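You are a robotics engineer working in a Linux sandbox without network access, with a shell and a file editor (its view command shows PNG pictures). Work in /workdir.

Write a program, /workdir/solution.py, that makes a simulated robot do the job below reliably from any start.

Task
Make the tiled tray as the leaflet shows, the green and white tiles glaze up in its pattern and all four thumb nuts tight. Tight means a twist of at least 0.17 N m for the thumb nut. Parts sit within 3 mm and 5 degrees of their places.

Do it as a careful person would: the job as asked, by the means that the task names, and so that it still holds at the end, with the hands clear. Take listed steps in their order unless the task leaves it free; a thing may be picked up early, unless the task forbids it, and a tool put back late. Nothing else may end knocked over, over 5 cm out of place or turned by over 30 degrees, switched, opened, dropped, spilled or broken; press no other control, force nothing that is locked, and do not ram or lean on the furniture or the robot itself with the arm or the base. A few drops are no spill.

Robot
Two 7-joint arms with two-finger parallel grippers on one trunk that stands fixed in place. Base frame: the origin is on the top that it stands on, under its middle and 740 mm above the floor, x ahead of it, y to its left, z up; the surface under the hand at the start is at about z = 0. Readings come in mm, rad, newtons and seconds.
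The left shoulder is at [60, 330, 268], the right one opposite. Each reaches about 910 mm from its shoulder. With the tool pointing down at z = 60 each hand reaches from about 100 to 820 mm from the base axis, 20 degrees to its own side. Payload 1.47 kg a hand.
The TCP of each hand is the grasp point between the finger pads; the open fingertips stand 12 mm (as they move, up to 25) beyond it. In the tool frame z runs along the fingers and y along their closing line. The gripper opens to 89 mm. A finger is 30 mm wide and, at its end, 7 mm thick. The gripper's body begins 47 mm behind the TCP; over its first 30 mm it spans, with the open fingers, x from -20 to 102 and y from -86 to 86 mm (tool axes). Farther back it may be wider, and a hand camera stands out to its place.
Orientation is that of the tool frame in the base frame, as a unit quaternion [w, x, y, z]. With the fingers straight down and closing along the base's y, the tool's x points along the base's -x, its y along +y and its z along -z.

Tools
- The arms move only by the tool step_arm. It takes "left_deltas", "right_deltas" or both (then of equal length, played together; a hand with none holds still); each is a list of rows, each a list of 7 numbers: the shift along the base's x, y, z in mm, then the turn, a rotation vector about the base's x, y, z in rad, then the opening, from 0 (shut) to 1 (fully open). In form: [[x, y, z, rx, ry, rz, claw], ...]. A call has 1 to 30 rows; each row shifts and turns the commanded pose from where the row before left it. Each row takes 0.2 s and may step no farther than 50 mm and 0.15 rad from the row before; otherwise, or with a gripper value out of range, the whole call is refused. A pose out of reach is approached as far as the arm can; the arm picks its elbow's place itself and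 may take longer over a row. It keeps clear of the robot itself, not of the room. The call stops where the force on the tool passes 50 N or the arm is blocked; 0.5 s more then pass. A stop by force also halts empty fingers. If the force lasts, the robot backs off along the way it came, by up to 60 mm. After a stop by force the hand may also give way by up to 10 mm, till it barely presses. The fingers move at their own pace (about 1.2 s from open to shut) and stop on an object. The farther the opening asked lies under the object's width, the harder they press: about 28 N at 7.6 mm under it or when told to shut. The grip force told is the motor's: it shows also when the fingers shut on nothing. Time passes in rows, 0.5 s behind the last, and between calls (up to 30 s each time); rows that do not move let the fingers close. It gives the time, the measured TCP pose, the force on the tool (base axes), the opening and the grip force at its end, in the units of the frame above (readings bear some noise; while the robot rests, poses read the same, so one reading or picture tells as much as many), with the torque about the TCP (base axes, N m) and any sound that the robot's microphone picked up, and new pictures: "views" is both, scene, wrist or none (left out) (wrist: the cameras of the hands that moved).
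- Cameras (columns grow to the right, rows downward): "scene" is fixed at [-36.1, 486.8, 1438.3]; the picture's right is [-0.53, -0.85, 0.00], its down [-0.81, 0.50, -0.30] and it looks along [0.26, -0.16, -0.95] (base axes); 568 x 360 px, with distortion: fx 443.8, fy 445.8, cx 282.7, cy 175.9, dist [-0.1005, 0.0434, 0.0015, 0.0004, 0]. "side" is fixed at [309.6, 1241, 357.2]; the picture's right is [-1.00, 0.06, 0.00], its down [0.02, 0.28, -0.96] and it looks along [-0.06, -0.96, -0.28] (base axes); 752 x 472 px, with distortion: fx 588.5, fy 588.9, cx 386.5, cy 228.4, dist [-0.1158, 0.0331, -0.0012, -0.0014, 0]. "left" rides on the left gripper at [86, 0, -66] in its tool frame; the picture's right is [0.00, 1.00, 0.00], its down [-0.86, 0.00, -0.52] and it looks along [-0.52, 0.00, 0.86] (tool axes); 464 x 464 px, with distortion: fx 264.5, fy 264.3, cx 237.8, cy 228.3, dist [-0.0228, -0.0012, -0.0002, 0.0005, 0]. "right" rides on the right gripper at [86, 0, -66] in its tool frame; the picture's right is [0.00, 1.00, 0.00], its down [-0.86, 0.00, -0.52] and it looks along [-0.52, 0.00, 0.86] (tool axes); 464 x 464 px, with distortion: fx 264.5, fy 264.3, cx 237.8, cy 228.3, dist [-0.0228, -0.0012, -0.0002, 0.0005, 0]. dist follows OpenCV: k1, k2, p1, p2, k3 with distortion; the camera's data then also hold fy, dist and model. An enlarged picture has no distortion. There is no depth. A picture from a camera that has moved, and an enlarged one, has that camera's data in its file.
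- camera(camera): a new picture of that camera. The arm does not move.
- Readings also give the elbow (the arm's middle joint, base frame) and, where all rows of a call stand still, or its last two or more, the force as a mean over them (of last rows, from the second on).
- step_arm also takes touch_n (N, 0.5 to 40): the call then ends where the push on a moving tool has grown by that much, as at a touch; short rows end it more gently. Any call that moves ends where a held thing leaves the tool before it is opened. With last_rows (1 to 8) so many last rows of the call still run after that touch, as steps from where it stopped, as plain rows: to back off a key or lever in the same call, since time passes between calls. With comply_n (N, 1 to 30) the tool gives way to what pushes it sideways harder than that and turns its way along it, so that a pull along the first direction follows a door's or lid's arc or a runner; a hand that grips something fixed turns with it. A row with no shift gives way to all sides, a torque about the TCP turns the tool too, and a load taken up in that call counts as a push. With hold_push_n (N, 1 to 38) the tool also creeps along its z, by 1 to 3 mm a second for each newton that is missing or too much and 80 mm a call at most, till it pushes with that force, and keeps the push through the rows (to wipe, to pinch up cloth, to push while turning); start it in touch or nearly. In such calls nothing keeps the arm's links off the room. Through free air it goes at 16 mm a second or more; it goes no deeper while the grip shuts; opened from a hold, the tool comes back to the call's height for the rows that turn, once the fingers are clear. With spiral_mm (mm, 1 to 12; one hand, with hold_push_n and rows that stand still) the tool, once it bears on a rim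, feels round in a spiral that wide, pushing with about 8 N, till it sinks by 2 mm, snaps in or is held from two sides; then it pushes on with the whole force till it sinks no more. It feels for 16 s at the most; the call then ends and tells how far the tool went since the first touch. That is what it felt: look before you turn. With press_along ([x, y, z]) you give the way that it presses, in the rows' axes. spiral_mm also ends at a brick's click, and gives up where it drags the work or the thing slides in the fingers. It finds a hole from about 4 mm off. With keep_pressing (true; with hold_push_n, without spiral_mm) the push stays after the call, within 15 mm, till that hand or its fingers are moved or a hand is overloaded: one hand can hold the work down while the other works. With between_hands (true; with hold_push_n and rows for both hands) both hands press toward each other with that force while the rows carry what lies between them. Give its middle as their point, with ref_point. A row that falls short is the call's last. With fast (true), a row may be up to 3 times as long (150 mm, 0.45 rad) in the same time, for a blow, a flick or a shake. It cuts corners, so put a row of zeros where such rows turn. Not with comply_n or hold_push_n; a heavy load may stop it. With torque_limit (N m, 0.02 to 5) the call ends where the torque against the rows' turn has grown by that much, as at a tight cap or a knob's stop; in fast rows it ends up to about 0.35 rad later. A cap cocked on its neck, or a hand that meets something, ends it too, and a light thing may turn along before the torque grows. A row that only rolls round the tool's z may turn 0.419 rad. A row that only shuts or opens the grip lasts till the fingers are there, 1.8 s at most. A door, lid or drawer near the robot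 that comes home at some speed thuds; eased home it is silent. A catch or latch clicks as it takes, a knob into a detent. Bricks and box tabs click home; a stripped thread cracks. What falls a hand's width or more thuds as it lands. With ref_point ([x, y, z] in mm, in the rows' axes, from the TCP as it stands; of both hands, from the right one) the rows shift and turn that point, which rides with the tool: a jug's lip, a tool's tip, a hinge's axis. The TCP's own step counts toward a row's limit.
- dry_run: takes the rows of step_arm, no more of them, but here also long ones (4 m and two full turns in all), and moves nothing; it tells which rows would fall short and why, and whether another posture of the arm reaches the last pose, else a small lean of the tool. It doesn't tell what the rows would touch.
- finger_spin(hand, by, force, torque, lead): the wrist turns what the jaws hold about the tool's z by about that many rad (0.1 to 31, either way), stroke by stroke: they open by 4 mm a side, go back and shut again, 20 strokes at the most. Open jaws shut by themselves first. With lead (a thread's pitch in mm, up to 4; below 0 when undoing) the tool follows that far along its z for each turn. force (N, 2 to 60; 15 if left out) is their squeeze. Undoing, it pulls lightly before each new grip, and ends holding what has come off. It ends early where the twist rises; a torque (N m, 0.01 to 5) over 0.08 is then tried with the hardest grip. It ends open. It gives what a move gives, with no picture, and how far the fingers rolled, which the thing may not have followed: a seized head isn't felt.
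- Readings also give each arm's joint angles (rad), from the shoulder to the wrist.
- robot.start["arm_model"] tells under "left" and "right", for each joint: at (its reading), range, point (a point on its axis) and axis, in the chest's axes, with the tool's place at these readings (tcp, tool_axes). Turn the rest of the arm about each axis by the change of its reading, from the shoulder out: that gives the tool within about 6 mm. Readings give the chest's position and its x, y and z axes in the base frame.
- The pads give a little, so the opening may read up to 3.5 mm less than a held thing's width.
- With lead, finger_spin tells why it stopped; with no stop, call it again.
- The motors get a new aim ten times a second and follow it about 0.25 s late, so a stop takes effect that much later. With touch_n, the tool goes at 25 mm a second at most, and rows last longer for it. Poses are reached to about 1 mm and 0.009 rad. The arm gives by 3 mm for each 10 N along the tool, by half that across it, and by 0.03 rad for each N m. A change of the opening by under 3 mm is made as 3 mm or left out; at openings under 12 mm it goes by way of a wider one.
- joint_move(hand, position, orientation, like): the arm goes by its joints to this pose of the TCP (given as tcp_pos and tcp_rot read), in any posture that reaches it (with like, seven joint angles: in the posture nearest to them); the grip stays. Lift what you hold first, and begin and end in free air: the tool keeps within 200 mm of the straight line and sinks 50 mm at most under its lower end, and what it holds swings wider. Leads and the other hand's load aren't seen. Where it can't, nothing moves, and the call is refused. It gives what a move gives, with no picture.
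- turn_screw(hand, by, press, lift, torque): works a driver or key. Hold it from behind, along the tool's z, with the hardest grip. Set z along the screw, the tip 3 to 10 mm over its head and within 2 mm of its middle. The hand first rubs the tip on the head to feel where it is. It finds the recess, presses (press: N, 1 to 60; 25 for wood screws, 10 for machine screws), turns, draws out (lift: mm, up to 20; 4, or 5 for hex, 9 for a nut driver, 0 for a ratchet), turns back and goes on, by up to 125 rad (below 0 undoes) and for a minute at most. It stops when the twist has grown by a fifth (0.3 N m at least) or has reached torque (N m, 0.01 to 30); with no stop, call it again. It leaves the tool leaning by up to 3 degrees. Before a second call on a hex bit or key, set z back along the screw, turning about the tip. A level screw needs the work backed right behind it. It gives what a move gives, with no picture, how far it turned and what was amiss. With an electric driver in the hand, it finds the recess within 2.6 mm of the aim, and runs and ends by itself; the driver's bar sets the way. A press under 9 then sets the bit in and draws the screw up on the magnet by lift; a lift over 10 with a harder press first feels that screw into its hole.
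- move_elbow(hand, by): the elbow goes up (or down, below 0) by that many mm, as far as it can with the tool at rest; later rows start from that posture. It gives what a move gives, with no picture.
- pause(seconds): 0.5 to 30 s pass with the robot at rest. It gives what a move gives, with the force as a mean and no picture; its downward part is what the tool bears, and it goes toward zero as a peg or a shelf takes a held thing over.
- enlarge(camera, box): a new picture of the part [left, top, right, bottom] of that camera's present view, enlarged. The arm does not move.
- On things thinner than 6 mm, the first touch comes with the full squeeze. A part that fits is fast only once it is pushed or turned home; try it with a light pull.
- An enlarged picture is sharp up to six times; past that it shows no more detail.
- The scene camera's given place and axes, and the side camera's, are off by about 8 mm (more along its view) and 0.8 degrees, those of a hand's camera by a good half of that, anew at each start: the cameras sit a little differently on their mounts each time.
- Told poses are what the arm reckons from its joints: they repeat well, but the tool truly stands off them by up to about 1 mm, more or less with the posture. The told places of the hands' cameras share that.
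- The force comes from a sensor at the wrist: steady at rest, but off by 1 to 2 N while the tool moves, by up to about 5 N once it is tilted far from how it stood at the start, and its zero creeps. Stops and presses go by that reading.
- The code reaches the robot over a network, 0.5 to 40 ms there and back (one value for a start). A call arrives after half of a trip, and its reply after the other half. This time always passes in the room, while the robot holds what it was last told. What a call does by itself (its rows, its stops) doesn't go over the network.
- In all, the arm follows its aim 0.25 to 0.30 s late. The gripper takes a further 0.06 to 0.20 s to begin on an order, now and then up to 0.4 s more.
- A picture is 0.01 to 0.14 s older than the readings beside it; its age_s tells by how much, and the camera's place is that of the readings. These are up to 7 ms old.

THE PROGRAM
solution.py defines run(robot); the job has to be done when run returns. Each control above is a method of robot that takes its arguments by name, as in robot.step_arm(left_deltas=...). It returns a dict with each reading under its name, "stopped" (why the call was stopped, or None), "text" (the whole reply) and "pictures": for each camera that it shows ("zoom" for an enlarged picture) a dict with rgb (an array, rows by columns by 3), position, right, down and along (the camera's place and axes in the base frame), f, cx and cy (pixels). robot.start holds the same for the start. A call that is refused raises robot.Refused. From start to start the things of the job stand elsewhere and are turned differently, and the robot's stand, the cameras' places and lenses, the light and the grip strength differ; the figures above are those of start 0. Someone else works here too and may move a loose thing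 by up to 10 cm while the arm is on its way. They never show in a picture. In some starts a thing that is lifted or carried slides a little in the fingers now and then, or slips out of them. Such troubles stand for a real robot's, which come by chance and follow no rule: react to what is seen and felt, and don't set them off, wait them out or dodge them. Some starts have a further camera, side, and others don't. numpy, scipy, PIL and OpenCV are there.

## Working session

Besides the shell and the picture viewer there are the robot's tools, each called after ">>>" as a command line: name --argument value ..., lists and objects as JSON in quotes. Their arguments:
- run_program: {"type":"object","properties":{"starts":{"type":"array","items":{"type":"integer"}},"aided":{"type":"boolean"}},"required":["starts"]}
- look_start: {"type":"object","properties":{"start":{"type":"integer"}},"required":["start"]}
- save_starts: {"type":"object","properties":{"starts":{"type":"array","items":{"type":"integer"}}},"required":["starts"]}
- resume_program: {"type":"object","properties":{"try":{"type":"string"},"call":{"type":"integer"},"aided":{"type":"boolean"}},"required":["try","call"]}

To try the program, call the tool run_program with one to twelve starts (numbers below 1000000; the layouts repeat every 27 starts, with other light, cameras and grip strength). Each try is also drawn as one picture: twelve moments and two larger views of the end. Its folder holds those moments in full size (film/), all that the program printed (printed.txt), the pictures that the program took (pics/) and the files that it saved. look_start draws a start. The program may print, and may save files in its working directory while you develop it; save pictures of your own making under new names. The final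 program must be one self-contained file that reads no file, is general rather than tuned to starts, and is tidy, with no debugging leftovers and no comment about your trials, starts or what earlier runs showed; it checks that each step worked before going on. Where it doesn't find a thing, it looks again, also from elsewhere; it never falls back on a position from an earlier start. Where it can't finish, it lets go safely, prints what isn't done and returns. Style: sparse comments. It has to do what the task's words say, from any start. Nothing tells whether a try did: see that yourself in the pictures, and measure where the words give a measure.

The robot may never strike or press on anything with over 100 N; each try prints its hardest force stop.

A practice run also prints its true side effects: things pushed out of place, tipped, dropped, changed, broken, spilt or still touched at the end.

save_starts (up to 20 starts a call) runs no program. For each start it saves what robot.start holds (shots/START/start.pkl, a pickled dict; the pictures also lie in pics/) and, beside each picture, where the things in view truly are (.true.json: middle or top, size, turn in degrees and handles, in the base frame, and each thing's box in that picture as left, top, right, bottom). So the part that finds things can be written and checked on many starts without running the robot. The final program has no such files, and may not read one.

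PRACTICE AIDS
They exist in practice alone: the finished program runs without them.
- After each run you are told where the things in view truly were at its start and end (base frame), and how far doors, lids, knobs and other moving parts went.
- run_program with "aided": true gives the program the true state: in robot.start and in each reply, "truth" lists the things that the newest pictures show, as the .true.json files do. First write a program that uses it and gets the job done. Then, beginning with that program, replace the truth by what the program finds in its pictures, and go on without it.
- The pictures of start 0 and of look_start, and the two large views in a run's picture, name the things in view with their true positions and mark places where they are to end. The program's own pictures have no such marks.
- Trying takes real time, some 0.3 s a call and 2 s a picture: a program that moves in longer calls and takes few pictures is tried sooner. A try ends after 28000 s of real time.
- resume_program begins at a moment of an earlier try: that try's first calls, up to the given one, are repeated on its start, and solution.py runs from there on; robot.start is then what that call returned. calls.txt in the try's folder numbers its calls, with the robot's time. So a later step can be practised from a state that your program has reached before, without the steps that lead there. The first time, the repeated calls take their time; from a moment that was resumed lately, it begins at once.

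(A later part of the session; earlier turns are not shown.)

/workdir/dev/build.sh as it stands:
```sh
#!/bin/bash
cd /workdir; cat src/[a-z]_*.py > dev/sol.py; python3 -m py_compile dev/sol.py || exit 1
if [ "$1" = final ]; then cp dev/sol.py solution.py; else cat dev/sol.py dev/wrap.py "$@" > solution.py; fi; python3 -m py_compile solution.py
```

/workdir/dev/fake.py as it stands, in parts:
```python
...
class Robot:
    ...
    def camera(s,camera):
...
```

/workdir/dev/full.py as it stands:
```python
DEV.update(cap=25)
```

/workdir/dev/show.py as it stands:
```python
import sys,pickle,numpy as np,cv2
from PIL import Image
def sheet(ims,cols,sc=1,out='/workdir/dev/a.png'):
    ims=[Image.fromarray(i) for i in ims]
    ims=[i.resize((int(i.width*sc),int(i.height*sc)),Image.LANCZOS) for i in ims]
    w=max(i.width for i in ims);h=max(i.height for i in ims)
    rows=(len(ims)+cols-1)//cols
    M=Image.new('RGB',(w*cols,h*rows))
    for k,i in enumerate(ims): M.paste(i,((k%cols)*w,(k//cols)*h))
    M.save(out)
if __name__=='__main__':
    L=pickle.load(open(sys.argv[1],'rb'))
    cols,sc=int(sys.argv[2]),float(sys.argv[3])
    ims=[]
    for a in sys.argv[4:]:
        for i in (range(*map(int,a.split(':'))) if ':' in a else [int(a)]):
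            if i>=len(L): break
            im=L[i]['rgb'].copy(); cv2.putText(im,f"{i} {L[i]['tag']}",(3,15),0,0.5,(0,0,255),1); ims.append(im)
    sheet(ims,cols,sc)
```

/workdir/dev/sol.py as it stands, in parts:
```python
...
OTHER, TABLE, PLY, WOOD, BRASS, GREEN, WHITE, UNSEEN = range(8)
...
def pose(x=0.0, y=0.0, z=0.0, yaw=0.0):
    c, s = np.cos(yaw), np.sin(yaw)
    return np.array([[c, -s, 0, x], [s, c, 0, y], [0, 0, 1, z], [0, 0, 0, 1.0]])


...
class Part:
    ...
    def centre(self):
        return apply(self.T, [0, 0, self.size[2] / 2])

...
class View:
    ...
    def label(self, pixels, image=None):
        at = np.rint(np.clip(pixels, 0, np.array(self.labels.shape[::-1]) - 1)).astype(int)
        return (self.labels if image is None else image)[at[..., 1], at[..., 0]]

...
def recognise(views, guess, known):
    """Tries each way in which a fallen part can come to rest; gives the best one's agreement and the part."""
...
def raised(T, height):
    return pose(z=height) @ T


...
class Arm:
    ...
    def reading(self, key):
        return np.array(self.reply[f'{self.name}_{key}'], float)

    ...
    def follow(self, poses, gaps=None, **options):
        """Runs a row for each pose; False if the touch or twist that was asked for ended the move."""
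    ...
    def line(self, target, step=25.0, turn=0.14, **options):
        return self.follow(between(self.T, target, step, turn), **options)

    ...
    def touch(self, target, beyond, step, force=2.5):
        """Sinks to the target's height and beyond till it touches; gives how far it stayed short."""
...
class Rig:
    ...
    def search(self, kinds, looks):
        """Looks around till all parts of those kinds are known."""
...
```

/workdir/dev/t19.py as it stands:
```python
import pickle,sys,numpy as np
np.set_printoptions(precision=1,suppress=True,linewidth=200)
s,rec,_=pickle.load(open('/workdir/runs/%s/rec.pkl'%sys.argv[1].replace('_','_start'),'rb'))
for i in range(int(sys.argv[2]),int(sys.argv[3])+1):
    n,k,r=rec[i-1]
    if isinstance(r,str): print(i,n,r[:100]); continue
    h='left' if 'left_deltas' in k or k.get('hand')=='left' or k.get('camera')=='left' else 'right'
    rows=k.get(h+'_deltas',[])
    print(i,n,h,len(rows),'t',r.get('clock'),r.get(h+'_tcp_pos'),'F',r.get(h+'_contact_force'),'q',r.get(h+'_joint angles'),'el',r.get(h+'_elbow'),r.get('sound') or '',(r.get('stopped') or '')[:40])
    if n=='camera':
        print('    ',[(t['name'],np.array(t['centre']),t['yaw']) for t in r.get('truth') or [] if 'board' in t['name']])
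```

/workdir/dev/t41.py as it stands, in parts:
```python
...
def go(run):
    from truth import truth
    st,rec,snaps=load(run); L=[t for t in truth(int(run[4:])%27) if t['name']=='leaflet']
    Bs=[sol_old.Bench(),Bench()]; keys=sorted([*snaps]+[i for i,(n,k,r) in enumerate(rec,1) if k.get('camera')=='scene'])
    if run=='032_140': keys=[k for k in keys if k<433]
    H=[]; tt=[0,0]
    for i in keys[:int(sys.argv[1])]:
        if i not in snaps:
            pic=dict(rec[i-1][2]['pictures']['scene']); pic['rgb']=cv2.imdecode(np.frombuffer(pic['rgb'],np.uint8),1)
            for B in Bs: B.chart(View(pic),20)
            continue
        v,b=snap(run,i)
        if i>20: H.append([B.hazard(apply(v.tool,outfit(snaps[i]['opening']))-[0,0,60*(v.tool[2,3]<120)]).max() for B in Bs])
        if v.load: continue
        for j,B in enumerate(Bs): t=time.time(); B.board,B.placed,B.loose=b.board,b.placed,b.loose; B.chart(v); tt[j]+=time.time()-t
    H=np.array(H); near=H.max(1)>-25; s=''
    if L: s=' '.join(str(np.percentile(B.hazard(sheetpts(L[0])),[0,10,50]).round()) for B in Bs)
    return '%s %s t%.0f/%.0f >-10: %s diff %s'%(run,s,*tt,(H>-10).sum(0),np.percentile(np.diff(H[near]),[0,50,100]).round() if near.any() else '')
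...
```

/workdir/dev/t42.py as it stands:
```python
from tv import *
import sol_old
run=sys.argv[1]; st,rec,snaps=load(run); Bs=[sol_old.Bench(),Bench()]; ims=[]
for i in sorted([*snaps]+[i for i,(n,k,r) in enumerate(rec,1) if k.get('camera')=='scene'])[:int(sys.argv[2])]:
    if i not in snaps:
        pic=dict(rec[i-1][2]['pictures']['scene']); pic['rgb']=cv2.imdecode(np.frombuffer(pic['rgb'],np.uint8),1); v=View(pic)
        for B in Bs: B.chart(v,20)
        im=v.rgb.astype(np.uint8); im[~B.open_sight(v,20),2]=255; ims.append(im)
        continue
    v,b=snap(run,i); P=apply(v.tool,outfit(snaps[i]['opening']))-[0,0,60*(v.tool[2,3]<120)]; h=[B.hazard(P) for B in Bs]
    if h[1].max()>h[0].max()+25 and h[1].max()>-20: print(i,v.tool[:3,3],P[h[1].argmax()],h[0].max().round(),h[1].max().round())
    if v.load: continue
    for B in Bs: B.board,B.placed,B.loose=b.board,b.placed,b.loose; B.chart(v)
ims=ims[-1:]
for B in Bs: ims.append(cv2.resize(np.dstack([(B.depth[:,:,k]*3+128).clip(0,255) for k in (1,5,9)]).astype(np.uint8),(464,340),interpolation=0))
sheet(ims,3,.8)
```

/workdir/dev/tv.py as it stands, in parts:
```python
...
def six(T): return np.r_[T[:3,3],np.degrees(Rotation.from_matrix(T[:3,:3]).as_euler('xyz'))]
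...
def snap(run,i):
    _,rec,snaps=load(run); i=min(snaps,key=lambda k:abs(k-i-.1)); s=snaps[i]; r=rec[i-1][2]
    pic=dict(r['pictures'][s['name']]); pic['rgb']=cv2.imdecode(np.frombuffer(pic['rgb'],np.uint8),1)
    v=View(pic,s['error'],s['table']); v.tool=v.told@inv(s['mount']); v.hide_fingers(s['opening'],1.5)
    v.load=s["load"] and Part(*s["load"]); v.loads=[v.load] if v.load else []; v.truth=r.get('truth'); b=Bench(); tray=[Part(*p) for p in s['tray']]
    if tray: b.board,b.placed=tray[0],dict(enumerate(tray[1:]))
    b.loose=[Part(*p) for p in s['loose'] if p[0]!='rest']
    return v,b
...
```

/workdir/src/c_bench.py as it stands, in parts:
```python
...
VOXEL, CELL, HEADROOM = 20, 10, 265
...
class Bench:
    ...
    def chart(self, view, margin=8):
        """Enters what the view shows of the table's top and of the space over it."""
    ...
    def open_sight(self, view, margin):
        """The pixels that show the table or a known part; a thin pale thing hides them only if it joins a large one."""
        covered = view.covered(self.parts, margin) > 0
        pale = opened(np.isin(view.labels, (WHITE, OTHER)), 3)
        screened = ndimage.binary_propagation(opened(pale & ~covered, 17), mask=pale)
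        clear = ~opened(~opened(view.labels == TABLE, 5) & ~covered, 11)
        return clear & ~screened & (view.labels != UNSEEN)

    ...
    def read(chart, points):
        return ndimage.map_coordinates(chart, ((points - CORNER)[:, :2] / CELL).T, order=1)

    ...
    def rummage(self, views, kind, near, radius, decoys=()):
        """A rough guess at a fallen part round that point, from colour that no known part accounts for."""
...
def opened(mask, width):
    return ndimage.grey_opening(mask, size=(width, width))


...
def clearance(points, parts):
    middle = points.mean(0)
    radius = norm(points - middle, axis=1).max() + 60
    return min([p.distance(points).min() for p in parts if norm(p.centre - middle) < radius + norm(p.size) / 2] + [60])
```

View /workdir/dev/a.png

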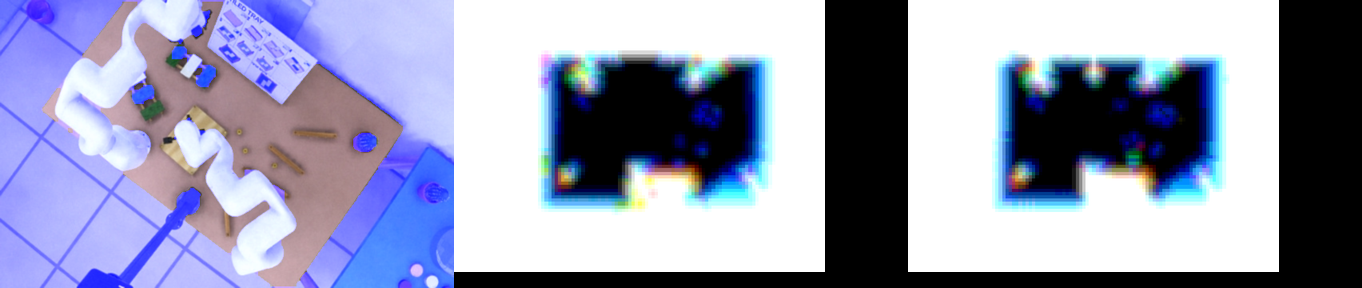

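```bash
cd /workdir; cat > /tmp/e.py <<'E'
import sys; sys.path.insert(0,'/workdir/dev'); from ed import Ed
Ed('c').d('open_sight','''    def open_sight(self, view):
        """The pixels that show the table or a known part; from the fixed camera, only an arm can hide such a part."""
        fixed = view.tool is None
        covered = view.covered(self.parts, 20 if fixed else 8) > 0
        clear = ~opened(~opened(view.labels == TABLE, 5) & ~covered, 11) & (view.labels != UNSEEN)
        pale = opened(np.isin(view.labels, (WHITE, OTHER)), 3)
        return clear if fixed else clear & ~ndimage.binary_propagation(opened(pale & ~covered, 17), mask=pale)
''').r('def chart(self, view, margin=8)','def chart(self, view)').r('open_sight(view, margin)','open_sight(view)').w()
Ed('d').r("['scene']), 20)","['scene']))").w()
E
python3 /tmp/e.py; dev/build.sh dev/full.py; cd dev; sed -i 's/for B in Bs: B.chart(View(pic),20)/Bs[0].chart(View(pic),20); Bs[1].chart(View(pic))/' t41.py;  sed -i 's/for B in Bs: B.chart(v,20)/Bs[0].chart(v,20); B=Bs[1]; B.chart(v)/; s/open_sight(v,20)/open_sight(v)/' t42.py
time python3 t41.py 170 032_140 027_108 027_109 027_111 027_112 027_113 027_114 027_116 027_117 027_119 027_125 027_131 027_134 028_110 028_115 028_118 028_120 028_121 028_122 028_123 028_124 028_126 028_127 028_133 028_144
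```

```text
032_140 [-45. -18.  -2.] [-20.  -7.   2.] t4/6 >-10: [10 14] diff [-5.  8. 28.]
027_108  t2/3 >-10: [2 7] diff [ 2. 13. 32.]
027_109  t3/5 >-10: [3 5] diff [-3.  4. 17.]
027_111 [-18.  -1.  15.] [-8. -5. 21.] t2/3 >-10: [ 2 32] diff [ -5.  35. 101.]
027_112  t3/4 >-10: [ 7 12] diff [-3.  8. 46.]
027_113 [-17.  -5.   2.] [-11.  -5.   7.] t2/4 >-10: [3 4] diff [-3. 12. 47.]
027_114  t2/3 >-10: [ 7 12] diff [-5.  6. 31.]
027_116 [-12.   0.  17.] [-8. -5. 27.] t2/3 >-10: [2 6] diff [-5. 11. 32.]
027_117 [-7.  0. 13.] [-7. -5. 14.] t1/1 >-10: [2 2] diff [-5. -5. -5.]
027_119  t3/5 >-10: [ 6 10] diff [-4.  7. 26.]
027_125 [-11.  -0.  25.] [-9. -5. 27.] t2/3 >-10: [1 7] diff [ 3. 13. 45.]
027_131  t3/4 >-10: [ 3 11] diff [-4. 10. 86.]
027_134  t2/3 >-10: [3 5] diff [ 1.  9. 38.]
028_110 [-7.  0. 18.] [-5. -5. 27.] t2/3 >-10: [8 8] diff [-5. 10. 40.]
028_115  t3/4 >-10: [4 7] diff [-5. 15. 33.]
028_118  t2/4 >-10: [4 5] diff [-5.  6. 32.]
028_120  t3/4 >-10: [ 4 11] diff [-5.  9. 30.]
028_121 [-15.  -2.  16.] [-8. -5. 26.] t2/3 >-10: [ 5 13] diff [-0. 13. 90.]
028_122  t2/3 >-10: [1 4] diff [-3.  9. 22.]
028_123 [-7.  0. 20.] [-5. -5. 27.] t3/4 >-10: [2 6] diff [-4.  8. 17.]
028_124  t3/4 >-10: [1 3] diff [-5.  6. 29.]
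028_126 [-11.   0.  19.] [-9. -5. 25.] t3/4 >-10: [3 9] diff [-2.  5. 66.]
028_127 [-10.  -2.  25.] [-5. -5. 27.] t3/4 >-10: [ 4 17] diff [-5. 25. 68.]
028_133  t3/5 >-10: [6 7] diff [-4.  8. 29.]
028_144 [-46. -12.  10.] [-10.  -5.  15.] t3/4 >-10: [3 5] diff [-0. 12. 32.]
real	1m43.442s
user	3m15.898s
sys	0m4.494s
```

```bash
cd /workdir/dev; for r in 028_127 028_121 027_131 027_111; do echo $r; python3 t42.py $r 70 | awk 'NR%2==1' | head -9; done
```

```text
028_127
70 [338.95   6.5  169.49] [419.61 -25.3  241.24] -73.0 -19.0
125 [351.1  -12.92 169.5 ] [453.74 -29.71 257.  ] -50.0 -8.0
177 [364.56  99.77  86.24] [409.17 137.81 226.32] -40.0 -6.0
201 [349.42 -11.46 170.21] [451.63 -28.9  258.08] -51.0 -8.0
245 [350.11 -11.16 169.65] [452.96 -28.01 256.89] -49.0 -8.0
261 [349.04 -11.24 169.8 ] [451.76 -28.71 257.07] -50.0 -7.0
028_121
16 [ 346.96 -132.02  104.3 ] [365.   -75.55 244.19] -39.0 -8.0
31 [ 359.96 -140.58  104.71] [ 415.18 -158.56  244.95] -95.0 -5.0
229 [364.65 -16.15  86.25] [399.11  32.42 226.05] -42.0 -6.0
027_131
133 [157.58 676.71 107.95] [183.47 653.98  28.58] -29.0 -3.0
027_111
85 [382.32 330.79 169.14] [414.35 389.47 254.13] -79.0 -4.0
139 [371.14 310.73 169.78] [422.54 360.05 241.51] -91.0 -19.0
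158 [368.15 348.8  169.94] [405.24 408.34 258.09] -63.0 -14.0
193 [374.09 402.69 169.35] [412.66 420.14 254.28] -44.0 -6.0
216 [391.05 256.6   85.89] [448.07 267.68 226.13] -53.0 -9.0
240 [345.25 365.25 168.96] [414.14 381.69 256.57] -63.0 -6.0
292 [370.7  339.19 170.44] [421.7  388.33 242.59] -101.0 -4.0
308 [369.26 338.5  170.46] [419.57 388.21 242.7 ] -103.0 -3.0
```

View /workdir/dev/a.png

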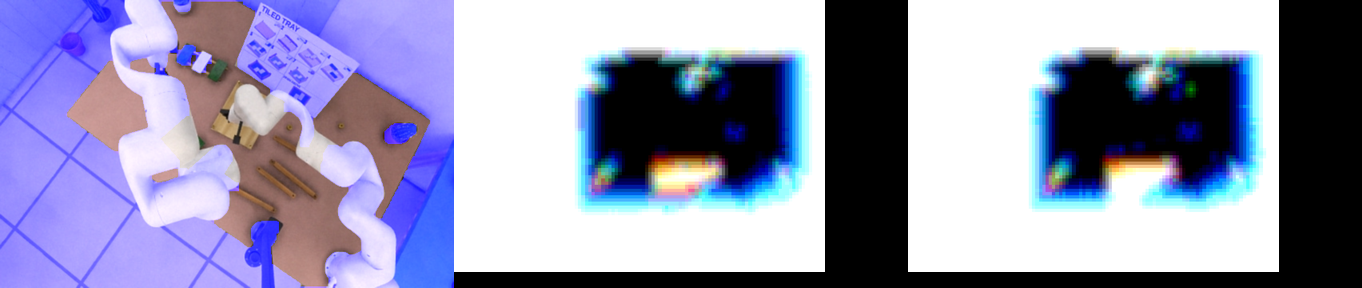

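```bash
cd /workdir; cat > /tmp/e.py <<'E'
import sys; sys.path.insert(0,'/workdir/dev'); from ed import Ed
Ed('c').r('''        self.depth = VOXEL * np.where(empty, 0.25''','''        bodies, _ = ndimage.label(~empty, np.ones((3, 3, 3)))
        empty |= ~np.isin(bodies, bodies[..., 0])  # nothing floats
        self.depth = VOXEL * np.where(empty, 0.25''').w()
E
python3 /tmp/e.py; dev/build.sh dev/full.py; cd dev; python3 t41.py 170 032_140 027_108 027_111 027_112 027_113 027_131 028_120 028_121 028_126 028_127 028_144;  for r in 028_121 028_120 027_112; do echo $r; python3 t42.py $r 70 | head -9; done
```

```text
032_140 [-45. -18.  -2.] [-20.  -7.   2.] t4/6 >-10: [10 14] diff [-7.  8. 28.]
027_108  t2/4 >-10: [2 4] diff [-127.   16.   32.]
027_111 [-18.  -1.  15.] [-8. -5. 21.] t2/4 >-10: [2 4] diff [-79.   4.  24.]
027_112  t3/4 >-10: [7 4] diff [-125.   -7.   46.]
027_113 [-17.  -5.   2.] [-11.  -5.   7.] t3/4 >-10: [3 3] diff [-64.  12.  47.]
027_131  t3/5 >-10: [3 9] diff [-39.   9.  28.]
028_120  t3/4 >-10: [ 4 10] diff [-15.   8.  14.]
028_121 [-15.  -2.  16.] [-8. -5. 26.] t2/3 >-10: [5 5] diff [-133.    2.   16.]
028_126 [-11.   0.  19.] [-9. -5. 25.] t3/4 >-10: [3 4] diff [-75.   3.  12.]
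028_127 [-10.  -2.  25.] [-5. -5. 27.] t3/4 >-10: [4 9] diff [-97.  19.  68.]
028_144 [-46. -12.  10.] [-10.  -5.  15.] t3/4 >-10: [3 2] diff [-35.   7.  32.]
028_121
028_120
027_112
141 [365.52 581.62 107.01] [390.23 539.06  69.34] -43.0 4.0
```

```bash
cd /workdir/dev; cat > t43.py <<'E'
from tv import *
v0,b=snap('032_140',254); views=[snap('032_140',i)[0] for i in (313,356,322)]
for B in (b,snap('032_140',332)[1]):
    s,g=B.rummage(views,'white tile',np.array([293.5,335,12]),100); print(s,six(g.T))
    a,p=recognise(views,g,B.parts); print(a,six(p.T),clearance(p.centre[None],B.tray))
E
python3 t43.py; cd ..; W=175 dev/lg 032_137 600 800 "rummage\|track\|confirm\|examine\|unwind" | grep -v "go . (.*,1[56].\..|" | head -70
```

```text
0.21454334 [295.5 337.   22.6   0.    0.  112.3]
0.979433354709135 [295.49 336.71  18.62  -0.08   0.22 109.94] 4.116276294643885
0.1828133 [301.5  337.    12.6    0.     0.   104.28]
0.9500387060541423 [296.08 335.05   9.9    1.33  13.62 110.1 ] -4.268180749812359
601 INJECT short rail (348.0,121.2,121.9|136.8)
601 MISHAP X
601 free_hands
601 forget sr(337.7,130.8,85.5|136.8)
601 go L (355.6,237.6,170.0|159.3) r310 roll-0.1 rows3 risk 0.02 max 0.23 q35 [0.2 0.1] elb 11
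603 go L (395.3,77.1,300.0|137.0) r420 roll-0.1 rows5 risk 0.02 max 0.03 q35 [0. 0.] elb 6
611 RECOG 0.98 sr(340.4,129.9,32.1|134.9 t9.7) None err[ 0.2 -0.8 -0. ]-0.1 TILT10
611 go L (343.7,264.0,170.0|-110.4) r291 roll1.4 rows3 risk 0.04 max 0.04 q35 [0.5 0.3] elb 63
613 move_aside sr(339.5,130.1,32.1|134.8 t9.7) []
613 pick R sr(339.5,130.1,32.1|134.8 t9.7) (0.0,0.0,36.4|-0.0) 3.14 36.00
613 go R (326.8,142.8,137.0|-45.2 t9.7) r543 roll1.3 rows14 risk 0.05 max 1.74 q35 [-0. -0.] elb 1
613 go L (92.4,788.9,330.0|-19.6) r460 roll1.3 rows20 risk 0.06 max 0.06 q35 [0.3 0.2] elb 45
622 touch (335.7,135.3,68.0|-44.9 t9.7) 0 -> -0.01 F[ 0.5 -0.1 -0.5] dev[0.1 0.3 2.9] open35.9
624 set_aside R None []
625 gauge_load R -> ['0.93/0.53/0.11'] grasp(0.4,0.4,-36.2|-0.0) err[0.3 0.2 0.4]0.2 TILT10
625 go R (199.4,40.0,96.5|-44.8) r395 roll1.1 rows6 risk 0.05 max 0.05 q35 [ 0.4 -0.4] elb 46
628 touch (199.4,40.0,36.2|-44.8) 6 -> 0.60 F[ 0.9 0. -0.5] dev[0.9 0.7 2.5] open18.1
631 put_in S8
631 pick R sr(201.0,40.8,0.0|-44.7) (-14.0,0.0,36.4|-0.0) 0 36.00
631 go R (191.1,50.6,106.4|-44.7) r402 roll1.1 rows1 risk 0.05 max 0.05 q35 [ 0.6 -0. ] elb 3
637 touch (191.1,50.3,36.4|-44.6) 0 -> -0.20 F[ 0.4 -0.2 -0.2] dev[-0.2 0. -2.2] open37.2
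639 go R (272.9,186.7,97.3|-27.2) r559 roll1.5 rows6 risk 0.05 max 0.05 q35 [0.6 0. ] elb 2
641 gauge_load R -> ['0.94/0.51/0.10'] grasp(13.6,0.4,-35.1|-0.0 t0.4) err[-0.1 -0.2 -0. ]-0.2 TILT1
646 touch (273.6,152.9,45.0|-27.0 t0.4) 3 -> 1.78 F[0.4 0.6 0. ] dev[-0. 0.1 -2.9] open18.1
647 gauge_load R -> ['1.00/0.36/0.33'] grasp(13.6,0.5,-35.2|0.0) err[0.1 0.7 0.5]-0.2 TILT1
650 go R (318.7,255.1,170.0|-27.4) r640 roll1.5 rows4 risk 0.09 max 0.09 q35 [ 0.6 -0.3] elb 59
650 go L (439.6,589.8,330.0|-71.4) r460 roll1.3 rows10 risk 0.05 max 0.05 q35 [-0.1 -0. ] elb 2
655 drag gt(406.5,268.3,10.0|63.0) [(406.5,268.3,10.0|63.0) (405.1,267.7,10.0|63.0) (405.1,267.7,10.0|63.1)]
655 go R (406.5,268.3,71.5|-27.0) r691 roll1.6 rows3 risk 0.12 max 0.12 q35 [ 0.4 -0.2] elb 38
658 touch (406.5,268.3,41.0|-27.0) 4 -> -0.28 F[0.6 0.2 0.7] dev[-0.4 -0.1 2.4] open56.5
662 go R (318.7,254.7,170.0|-26.8) r639 roll1.5 rows3 risk 0.09 max 0.11 q35 [ 0.3 -0.3] elb 32
666 put_in S9
666 pick L sr(337.3,-5.8,0.0|91.0) (-14.0,0.0,36.4|-0.0) 0 36.00
666 go L (337.5,-19.8,106.4|91.0) r447 roll-0.7 rows26 risk 0.02 max 0.05 q35 [0.3 0. ] elb 5
666 go R (499.4,-194.0,330.0|-88.3) r460 roll1.3 rows13 risk 0.26 max 0.26 q35 [ 0.4 -0.3] elb 40
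673 touch (339.0,-19.7,36.4|91.0) 0 -> 0.50 F[-0.5 0.1 0.1] dev[-0.3 -0. -1.3] open35.7
678 INJECT short rail (338.9,-19.3,106.4|91.0 t0.5)
678 MISHAP X
678 free_hands
678 forget sr(338.9,-5.1,70.1|91.0 t0.5)
678 go L (351.0,231.3,170.0|136.0) r307 roll-0.4 rows7 risk 0.02 max 0.19 q35 [ 0.9 -0.2] elb 34
682 go L (370.5,-77.2,300.0|113.7) r512 roll-0.2 rows9 risk 0.04 max 0.05 q35 [-0.3 -0.2] elb 40
682 go R (519.9,-329.9,330.0|-105.6) r460 roll1.3 rows4 risk 3.60 max 3.60 q35 [0. 0.] elb 1
691 RECOG 0.96 sr(333.5,-3.1,8.7|92.0 t89.6) None err[ 0.4 -0.6 -0.3]10.0 TILT90
691 go L (344.2,264.0,170.0|-111.6) r292 roll1.4 rows7 risk 0.04 max 0.05 q35 [0.3 0. ] elb 2
693 put_in S9
693 move_aside sr(343.4,-4.6,1.7|81.3) [[L (-14.0,0.0,36.4|-0.0)]]
693 pick L sr(343.4,-4.6,1.7|81.3) (0.0,0.0,36.4|-0.0) 3.14 36.00
693 go L (343.4,-4.6,108.1|-98.7) r439 roll2.3 rows8 risk 0.08 max 0.08 q35 [-0. -0.] elb 8
699 touch (343.4,-4.6,38.1|-98.7) 0 -> 0.00 F[-0.5 0.1 0.2] dev[-0.8 0. -1. ] open35.9
701 set_aside L [[L (-14.0,0.0,36.4|-0.0)]] []
701 go L (160.6,6.8,89.7|81.2 t55.0) r339 roll-0.5 rows30 risk 0.01 max 0.06 q35 [ 0.4 -0.1] elb 11
704 touch (160.6,6.8,29.3|81.2 t55.0) 6 -> -0.31 F[ 0. -0.6 0.7] dev[ 0.3 -0.4 -2.4] open19.9
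715 RECOG 0.95 sr(137.1,9.5,8.4|81.4 t85.7) None err[-0.8 0.1 0.1]0.4 TILT90
715 move_aside sr(127.2,11.1,1.7|81.0) [[L (-14.0,0.0,36.4|-0.0)]]
715 pick L sr(127.2,11.1,1.7|81.0) (31.1,0.0,36.4|-0.0) 0 36.00
715 go L (132.1,41.9,108.1|81.0) r297 roll-0.4 rows17 risk 3.24 max 3.37 q35 [0.4 0.2] elb 50
721 touch (132.1,41.9,38.1|81.0) 0 -> -0.30 F[-0.3 0. 0.2] dev[ 0.2 -0.9 1.7] open35.9
723 set_aside L [[L (-14.0,0.0,36.4|-0.0)]] []
723 go L (225.4,7.5,91.1|81.1 t55.0) r363 roll-0.6 rows7 risk 0.01 max 0.03 q35 [0. 0.] elb 1
726 touch (225.4,7.5,29.3|81.1 t55.0) 6 -> 1.49 F[ 0.3 -0.4 0. ] dev[ 0.3 -0.8 3.6] open19.9
736 RECOG 0.96 sr(192.5,-18.3,8.5|79.1 t88.5) None err[-0.3 -0.7 -0.2]-1.9 TILT90
736 move_aside sr(182.7,-16.7,1.7|80.4) [[L (-14.0,0.0,36.4|-0.0)]]
736 pick L sr(182.7,-16.7,1.7|80.4) (0.0,0.0,36.4|-0.0) 0 36.00
736 go L (182.7,-16.7,108.1|80.4) r368 roll-0.5 rows18 risk 0.03 max 0.05 q35 [-0. 0.] elb 1
742 touch (182.7,-16.7,38.1|80.4) 0 -> -0.10 F[-0.4 -0.2 0.1] dev[ 0.2 -0. 3.5] open35.9
744 set_aside L [[L (-14.0,0.0,36.4|-0.0)]] []
744 go L (280.5,-23.4,89.7|80.6 t55.0) r417 roll-0.7 rows7 risk 0.03 max 0.03 q35 [-0.2 -0. ] elb 8
747 touch (280.5,-23.4,29.3|80.6 t55.0) 6 -> 1.29 F[ 0.3 -0.5 1.2] dev[-0.3 -0.7 -5.6] open19.9
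757 RECOG 0.96 sr(254.4,-19.9,8.6|76.6 t89.5) None err[-0.4 -0.2 -0.3]-4.4 TILT90
```

```bash
cd /workdir; cat > dev/t44.py <<'E'
import glob,re,sys
for f in sorted(glob.glob('/workdir/runs/%s*/out.txt'%sys.argv[1])):
    L=open(f).read().split('\n'); out=[]; pick=None; pend=None
    for l in L:
        if ' pick ' in l:
            if pend: out.append(pend+'?'); pend=None
            pick=re.search(r'pick . (\w+)\(.*?\) \((.*?),',l)
        m=re.search(r'touch .* t5\d.\d\) 6 -> (\S+)',l)
        if m and pick and pick[1]!='tn': pend='%s:%s%+.0f/%.1f'%(l.split()[0],pick[1],float(pick[2]),float(m[1]))
        if pend and 'RECOG' in l: t=re.search(r'TILT(\d+)',l); out.append(pend+('T'+t[1] if t else ' ok')); pend=None
    if out: print(f.split('/')[3],' | '.join(out))
E
python3 dev/t44.py 0
```

```text
017_start12 124:lr+0/0.5T90 | 148:lr+0/0.6T90 | 171:lr+0/0.4T90 | 192:lr+0/0.4T90 | 213:lr+0/0.4T90 | 242:lr-80/0.3T90 | 261:lr+40/0.7T90 | 288:lr+0/1.0T90 | 310:lr-40/0.6T90 | 330:lr+80/0.1T90 | 352:lr+80/0.2T90 | 374:lr+40/0.0T90 | 396:lr+0/0.5T90 | 420:lr+0/0.5T90 | 443:lr+0/0.4T90 | 467:lr+0/-0.4T90 | 489:lr+40/-0.8T90 | 513:lr+0/0.4T90 | 536:lr+40/0.8T90 | 559:lr+0/0.4T90
017_start17 143:lr+0/0.0 ok
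017_start20 743:sr+0/0.2T90 | 762:sr+0/0.2T90 | 783:sr+0/0.1T90 | 809:sr+0/0.2T90 | 859:sr+0/-0.5T90 | 878:sr+0/0.3T90 | 926:sr+0/0.1T90 | 950:sr+0/0.1T90 | 970:sr+0/0.5T90 | 998:sr+0/0.2T90
017_start22 651:sr+0/0.2T90 | 680:sr+0/12.4T94
017_start3 234:lr-40/0.6T90 | 257:lr+0/-0.1T90 | 284:lr+0/0.8T90 | 312:lr+0/0.6T90 | 333:lr+0/0.7T90 | 356:lr+0/0.6T90
021_start10 98:lr+0/0.7? | 715:sr+0/-0.2T90 | 736:sr+0/-0.2T90 | 757:sr+0/0.1T90 | 776:sr+0/0.1 ok | 864:sr+0/0.6 ok
021_start12 753:sr+0/-0.2T90 | 772:sr+0/-0.0T90 | 791:sr+0/0.4 ok
021_start19 104:lr-40/-0.8T90 | 124:lr-40/1.1 ok | 211:lr+0/-0.6T90 | 241:lr+0/0.7 ok
021_start20 161:lr+0/0.5 ok | 700:sr+0/-0.3T90 | 720:sr+0/0.3 ok
021_start22 134:lr-40/1.0 ok | 748:sr-31/-0.0T90 | 846:sr+0/-0.1T90 | 881:sr+0/0.1T90 | 902:sr+0/0.1T90 | 924:sr+0/0.6 ok
021_start6 702:sr+0/0.9 ok
021_start7 95:lr+0/0.6 ok | 686:sr+0/-0.1T90 | 764:sr+0/0.4 ok
022_start50 153:sr+31/2.0? | 628:sr+0/0.6 ok
022_start51 177:lr+0/1.6 ok | 209:lr-6/0.4 ok
024_start59 90:lr+0/-0.1 ok | 659:lr+0/-0.4 ok | 973:lr+0/-0.8 ok | 1021:lr+0/-1.0 ok | 1042:lr+0/0.7 ok
024_start61 438:sr+0/0.6 ok | 458:sr+0/0.1 ok
024_start77 726:sr-69/-0.5?
026_start104 150:lr+0/0.8 ok
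026_start82 173:lr+0/0.6 ok
026_start85 162:lr+0/-0.6T90 | 185:lr+0/0.8 ok | 205:lr-40/-0.2T90 | 227:lr-40/0.9 ok | 659:sr+0/-0.9T90 | 742:sr+0/-0.4T90 | 761:sr+0/-0.2T90 | 782:sr+0/0.3T90 | 801:sr+0/-0.3T90 | 828:sr-31/0.3T90 | 855:sr-31/-0.1T90 | 878:sr+0/0.4T90 | 911:sr+0/-0.2T90 | 934:sr+0/-0.1T90 | 958:sr+0/-0.1T90 | 980:sr-31/-0.0T90 | 1005:sr+31/0.7 ok
026_start89 103:lr-80/8.8T90 | 131:lr-40/4.7T90 | 200:lr+0/1.1 ok | 885:sr+0/1.5T90 | 923:sr+0/0.3T90 | 945:sr+0/0.3 ok
026_start93 424:sr+0/0.6T90 | 658:sr+0/-0.0T90 | 679:sr+0/-0.1T90 | 748:sr+62/-0.1T90 | 767:sr+0/-0.0T90 | 786:sr+0/0.2T90 | 807:sr-31/-0.1T90
027_start119 139:lr-91/2.0 ok
031_start128 96:lr+0/0.9 ok | 686:sr+0/-1.0T90 | 709:sr+0/-0.4 ok | 791:sr+0/-0.2 ok
031_start129 802:sr-69/0.7 ok
031_start130 91:lr+0/-0.8T90 | 111:lr+80/1.0 ok
031_start132 139:lr+0/1.0 ok | 593:sr+31/-0.1T90 | 614:sr+0/-0.5T90 | 691:sr+0/0.1T90 | 712:sr+0/-0.0T90 | 732:sr+0/0.2T90 | 752:sr+0/0.4T90 | 773:sr+0/0.4 ok
031_start141 169:lr+0/1.3 ok
031_start148 93:lr+0/-0.6T90 | 137:lr+0/-0.0 ok | 641:sr+0/-0.6T90
031_start171 197:lr+40/0.5 ok
032_start130 115:lr+0/1.0 ok | 157:lr+40/0.8 ok | 767:sr+0/0.1 ok
032_start137 94:lr+0/0.7 ok | 704:sr+0/-0.3T90 | 726:sr+31/1.5T90 | 747:sr+0/1.3T90 | 768:sr+0/1.0T90 | 790:sr+0/0.4T90 | 811:sr+0/0.5T90 | 832:sr+31/0.5T90 | 857:sr+0/0.7T90 | 878:sr+0/0.7T90 | 899:sr+0/0.8T90 | 920:sr+0/0.8T90 | 942:sr+0/0.7T90 | 963:sr+31/0.5T90 | 985:sr+31/0.4T90 | 1010:sr+0/0.9T90 | 1030:sr+31/0.3T90 | 1053:sr+62/0.8T90 | 1074:sr-31/0.3T90 | 1097:sr+0/0.5T90 | 1118:sr+0/0.5T90 | 1139:sr+0/0.3T90 | 1164:sr-31/0.1T90 | 1186:sr+0/0.4T90 | 1208:sr+31/1.0T90 | 1229:sr+0/0.7T90 | 1250:sr+0/0.7T90 | 1271:sr+0/0.4T90 | 1292:sr+31/0.7T90 | 1317:sr+31/0.8T90 | 1338:sr+0/0.9T90 | 1362:sr+0/0.5 ok
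032_start140 149:lr-80/1.0 ok
032_start141 93:lr+0/6.3T90 | 117:lr-80/0.9 ok | 651:sr+0/-0.0T90 | 672:sr+0/0.1T90 | 694:sr+0/1.2T90 | 715:sr+0/1.2 ok
032_start142 620:sr+0/-0.9T90 | 741:sr+0/0.6T90 | 767:sr-31/0.5 ok
032_start145 747:sr+0/0.2T90 | 769:sr-31/0.4T90 | 816:sr+31/0.2 ok | 898:sr+62/-0.5T90 | 942:sr+0/-0.1T90 | 963:sr+0/0.8 ok
032_start149 282:lr+0/0.1 ok
032_start171 657:sr+0/0.4T90 | 679:sr+0/8.7T90 | 701:sr+31/4.2T90
```

```bash
cd /workdir; python3 dev/t19.py 032_137 702 707 | cut -c1-130; cat > dev/x1.py <<'E'
def run(robot):
    st=robot.start
    class R:
        def __getattr__(s,n): return getattr(robot,n)
    r=R(); pic=robot.camera(camera='left')
    r.start={**st,'pictures':pic['pictures'],'arm_model':{'left':{'point':[[60,330,0]],'axis':[[0,0,-1]]}}}
    a=Arm(r,'left'); a.gap=8
    def show(tag):
        T=[t for t in robot.camera(camera='left').get('truth') or [] if t['name']=='short rail' and norm(t['centre']-a.T[:3,3])<100]
        print(tag,a.T[:3,3],a.reading('opening'),a.reading('contact_force'),[(t['centre'],t['tilt']) for t in T])
    show('held')
    a.touch(raised(a.T,-16),6,1.5); show('touch')
    a.follow([a.T]*3,[22]*3); show('open')
    for i in range(5): a.line(a.T@pose(z=-2),5); show('back')
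E
cat dev/sol.py dev/x1.py > solution.py
```

```text
702 step_arm left 30 t 1186.0 [160.3, 6.1, 89.3] F [0.0, -0.5, 0.1] q [-0.353, 1.15, 1.333, 2.187, -0.332, 1.325, -0.344] el [332.
703 step_arm left 5 t 1188.3 [161.0, 6.3, 44.9] F [0.0, -0.4, -0.2] q [-0.295, 1.19, 1.225, 2.168, -0.391, 1.267, -0.387] el [341.
704 step_arm left 15 t 1191.7 [160.9, 6.4, 29.0] F [0.0, -0.6, 0.7] q [-0.274, 1.206, 1.187, 2.161, -0.41, 1.244, -0.4] el [343.0,
705 step_arm left 3 t 1192.9 [160.7, 6.7, 29.4] F [-0.7, 0.2, 3.0] q [-0.279, 1.206, 1.19, 2.164, -0.412, 1.243, -0.407] el [343.1
706 step_arm left 5 t 1194.4 [177.0, 3.9, 40.4] F [0.0, -0.6, 0.3] q [-0.283, 1.196, 1.208, 2.119, -0.391, 1.292, -0.419] el [342.
707 step_arm left 3 t 1195.6 [176.7, 4.0, 87.2] F [-0.1, -0.6, 0.2] q [-0.333, 1.133, 1.309, 2.136, -0.318, 1.351, -0.391] el [333
```

>>> resume_program --try "032_start137" --call 703 --aided true

```text
start 137: the program ran to its end; ended at 1197 s after 16 calls; force stops 0; side effects: none; picture: runs/033_start137/film.png
truly, at the start (base frame, mm): tray board middle [334.0, 306.0, 19.0], turned -139.0 degrees; long rail middle [246.0, -1.0, 10.0], turned -72.0 degrees; short rail middle [338.0, -6.0, 10.0], turned -89.0 degrees; long rail middle [71.0, 136.0, 10.0], turned -91.0 degrees; short rail middle [392.0, 9.0, 10.0], turned -91.0 degrees; white tile middle [408.0, 599.0, 17.0], turned 9.0 degrees; white tile middle [162.0, 682.0, 17.0], turned 37.0 degrees; green tile middle [260.0, 551.0, 17.0], turned 37.0 degrees; green tile middle [211.0, 616.0, 17.0], turned 37.0 degrees; green tile middle [421.0, 518.0, 17.0], turned 9.0 degrees; green tile middle [394.0, 680.0, 17.0], turned 9.0 degrees; thumb nut middle [417.0, -118.0, 8.0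], turned 60.0 degrees; thumb nut middle [486.0, 83.0, 8.0], turned 53.0 degrees; thumb nut middle [531.0, 103.0, 8.0], turned 113.0 degrees; thumb nut middle [627.0, 82.0, 8.0], turned -94.0 degrees; tile rest middle [211.0, 616.0, 6.0], turned -53.0 degrees
truly, at the end (base frame, mm): tray board middle [336.0, 246.0, 19.0], turned -117.0 degrees; long rail middle [260.0, 285.0, 20.0], turned 63.0 degrees; short rail middle [126.0, 12.0, 9.0], turned 81.0 degrees; long rail middle [414.0, 206.0, 20.0], turned 63.0 degrees; short rail middle [286.0, 146.0, 20.0], turned -27.0 degrees; white tile middle [347.0, 211.0, 15.0], turned 153.0 degrees; white tile middle [326.0, 281.0, 15.0], turned 153.0 degrees; green tile middle [349.0, 326.0, 15.0], turned -27.0 degrees; green tile middle [325.0, 166.0, 15.0], turned -26.0 degrees; green tile middle [269.0, 222.0, 15.0], turned -117.0 degrees; green tile middle [406.0, 268.0, 15.0], turned 63.0 degrees; thumb nut middle [417.0, -118.0, 8.0], turned 60.0 degrees; thumb nut middle [486.0, 83.0, 8.0], turned 53.0 degrees; thumb nut middle [531.0, 103.0, 8.0], turned 113.0 degrees; thumb nut middle [627.0, 82.0, 8.0], turned -94.0 degrees; cactus middle [645.0, -250.0, 81.0], turned 40.0 degrees
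held [161.1   6.5  45.3] 19.9 [ 0.  -0.4 -0.2] [([138.0, 9.0, 29.0], 35)]
touch [160.9   6.7  28.8] 19.9 [ 0.1 -0.5  0.9] [([138.0, 10.0, 13.0], 35)]
open [160.6   6.8  29.3] 21.6 [-0.6 -0.4  2.9] [([136.0, 10.0, 13.0], 43)]
back [162.3   6.7  29.5] 21.6 [-1.1 -0.4  2.2] [([137.0, 10.0, 13.0], 40)]
back [164.7   5.4  30.6] 22.1 [ 0.  -0.4  0.4] [([126.0, 12.0, 9.0], 90)]
back [165.6   5.4  31.8] 22.1 [ 0.4 -0.3  0.1] [([126.0, 12.0, 9.0], 90)]
back [167.6   5.4  33.1] 22.1 [ 0.1 -0.4  0.1] [([126.0, 12.0, 9.0], 90)]
back [168.7   5.4  33.8] 22.1 [ 0.2 -0.3  0.2] [([126.0, 12.0, 9.0], 90)]
```

```bash
cd /workdir; sed -i 's/for i in range(5): a.line(a.T@pose(z=-2),5); show(.back.)/for i in range(5): a.line(pose(*-3*a.T[:2,2])@a.T,2); show("back")/' dev/x1.py; cat dev/sol.py dev/x1.py > solution.py
```

```text
(no output)
```

>>> resume_program --try "032_start137" --call 703 --aided true

```text
start 137: the program ran to its end; ended at 1198 s after 16 calls; force stops 0; side effects: none; picture: runs/034_start137/film.png
truly, at the start (base frame, mm): tray board middle [334.0, 306.0, 19.0], turned -139.0 degrees; long rail middle [246.0, -1.0, 10.0], turned -72.0 degrees; short rail middle [338.0, -6.0, 10.0], turned -89.0 degrees; long rail middle [71.0, 136.0, 10.0], turned -91.0 degrees; short rail middle [392.0, 9.0, 10.0], turned -91.0 degrees; white tile middle [408.0, 599.0, 17.0], turned 9.0 degrees; white tile middle [162.0, 682.0, 17.0], turned 37.0 degrees; green tile middle [260.0, 551.0, 17.0], turned 37.0 degrees; green tile middle [211.0, 616.0, 17.0], turned 37.0 degrees; green tile middle [421.0, 518.0, 17.0], turned 9.0 degrees; green tile middle [394.0, 680.0, 17.0], turned 9.0 degrees; thumb nut middle [417.0, -118.0, 8.0], turned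 60.0 degrees; thumb nut middle [486.0, 83.0, 8.0], turned 53.0 degrees; thumb nut middle [531.0, 103.0, 8.0], turned 113.0 degrees; thumb nut middle [627.0, 82.0, 8.0], turned -94.0 degrees; tile rest middle [211.0, 616.0, 6.0], turned -53.0 degrees
truly, at the end (base frame, mm): tray board middle [336.0, 246.0, 19.0], turned -117.0 degrees; long rail middle [260.0, 285.0, 20.0], turned 63.0 degrees; short rail middle [145.0, 9.0, 10.0], turned 81.0 degrees; long rail middle [414.0, 206.0, 20.0], turned 63.0 degrees; short rail middle [286.0, 146.0, 20.0], turned -27.0 degrees; white tile middle [347.0, 211.0, 15.0], turned 153.0 degrees; white tile middle [326.0, 281.0, 15.0], turned 153.0 degrees; green tile middle [349.0, 326.0, 15.0], turned -27.0 degrees; green tile middle [325.0, 166.0, 15.0], turned -26.0 degrees; green tile middle [269.0, 222.0, 15.0], turned -117.0 degrees; green tile middle [406.0, 268.0, 15.0], turned 63.0 degrees; thumb nut middle [417.0, -118.0, 8.0], turned 60.0 degrees; thumb nut middle [486.0, 83.0, 8.0], turned 53.0 degrees; thumb nut middle [531.0, 103.0, 8.0], turned 113.0 degrees; thumb nut middle [627.0, 82.0, 8.0], turned -94.0 degrees; cactus middle [645.0, -250.0, 81.0], turned 40.0 degrees
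held [161.1   6.5  45.3] 19.9 [ 0.  -0.4 -0.2] [([138.0, 9.0, 29.0], 35)]
touch [160.8   6.7  28.8] 19.9 [ 0.2 -0.7  0.7] [([138.0, 10.0, 13.0], 35)]
open [160.5   6.8  29.3] 21.6 [-0.6 -0.3  2.7] [([136.0, 10.0, 13.0], 43)]
back [163.    6.6  29.3] 21.6 [-1.1 -0.5  2. ] [([139.0, 10.0, 13.0], 33)]
back [165.5   5.5  28.7] 21.6 [-0.9 -0.1  2. ] [([140.0, 9.0, 12.0], 26)]
back [168.2   5.4  28.8] 21.6 [-1.  -0.9  2.4] [([145.0, 9.0, 10.0], 0)]
back [170.    5.4  29.5] 21.6 [-0.9 -0.5  2.1] [([145.0, 9.0, 10.0], 0)]
back [172.8   4.7  29.3] 21.6 [-0.8 -0.7  2.2] [([145.0, 9.0, 10.0], 0)]
```

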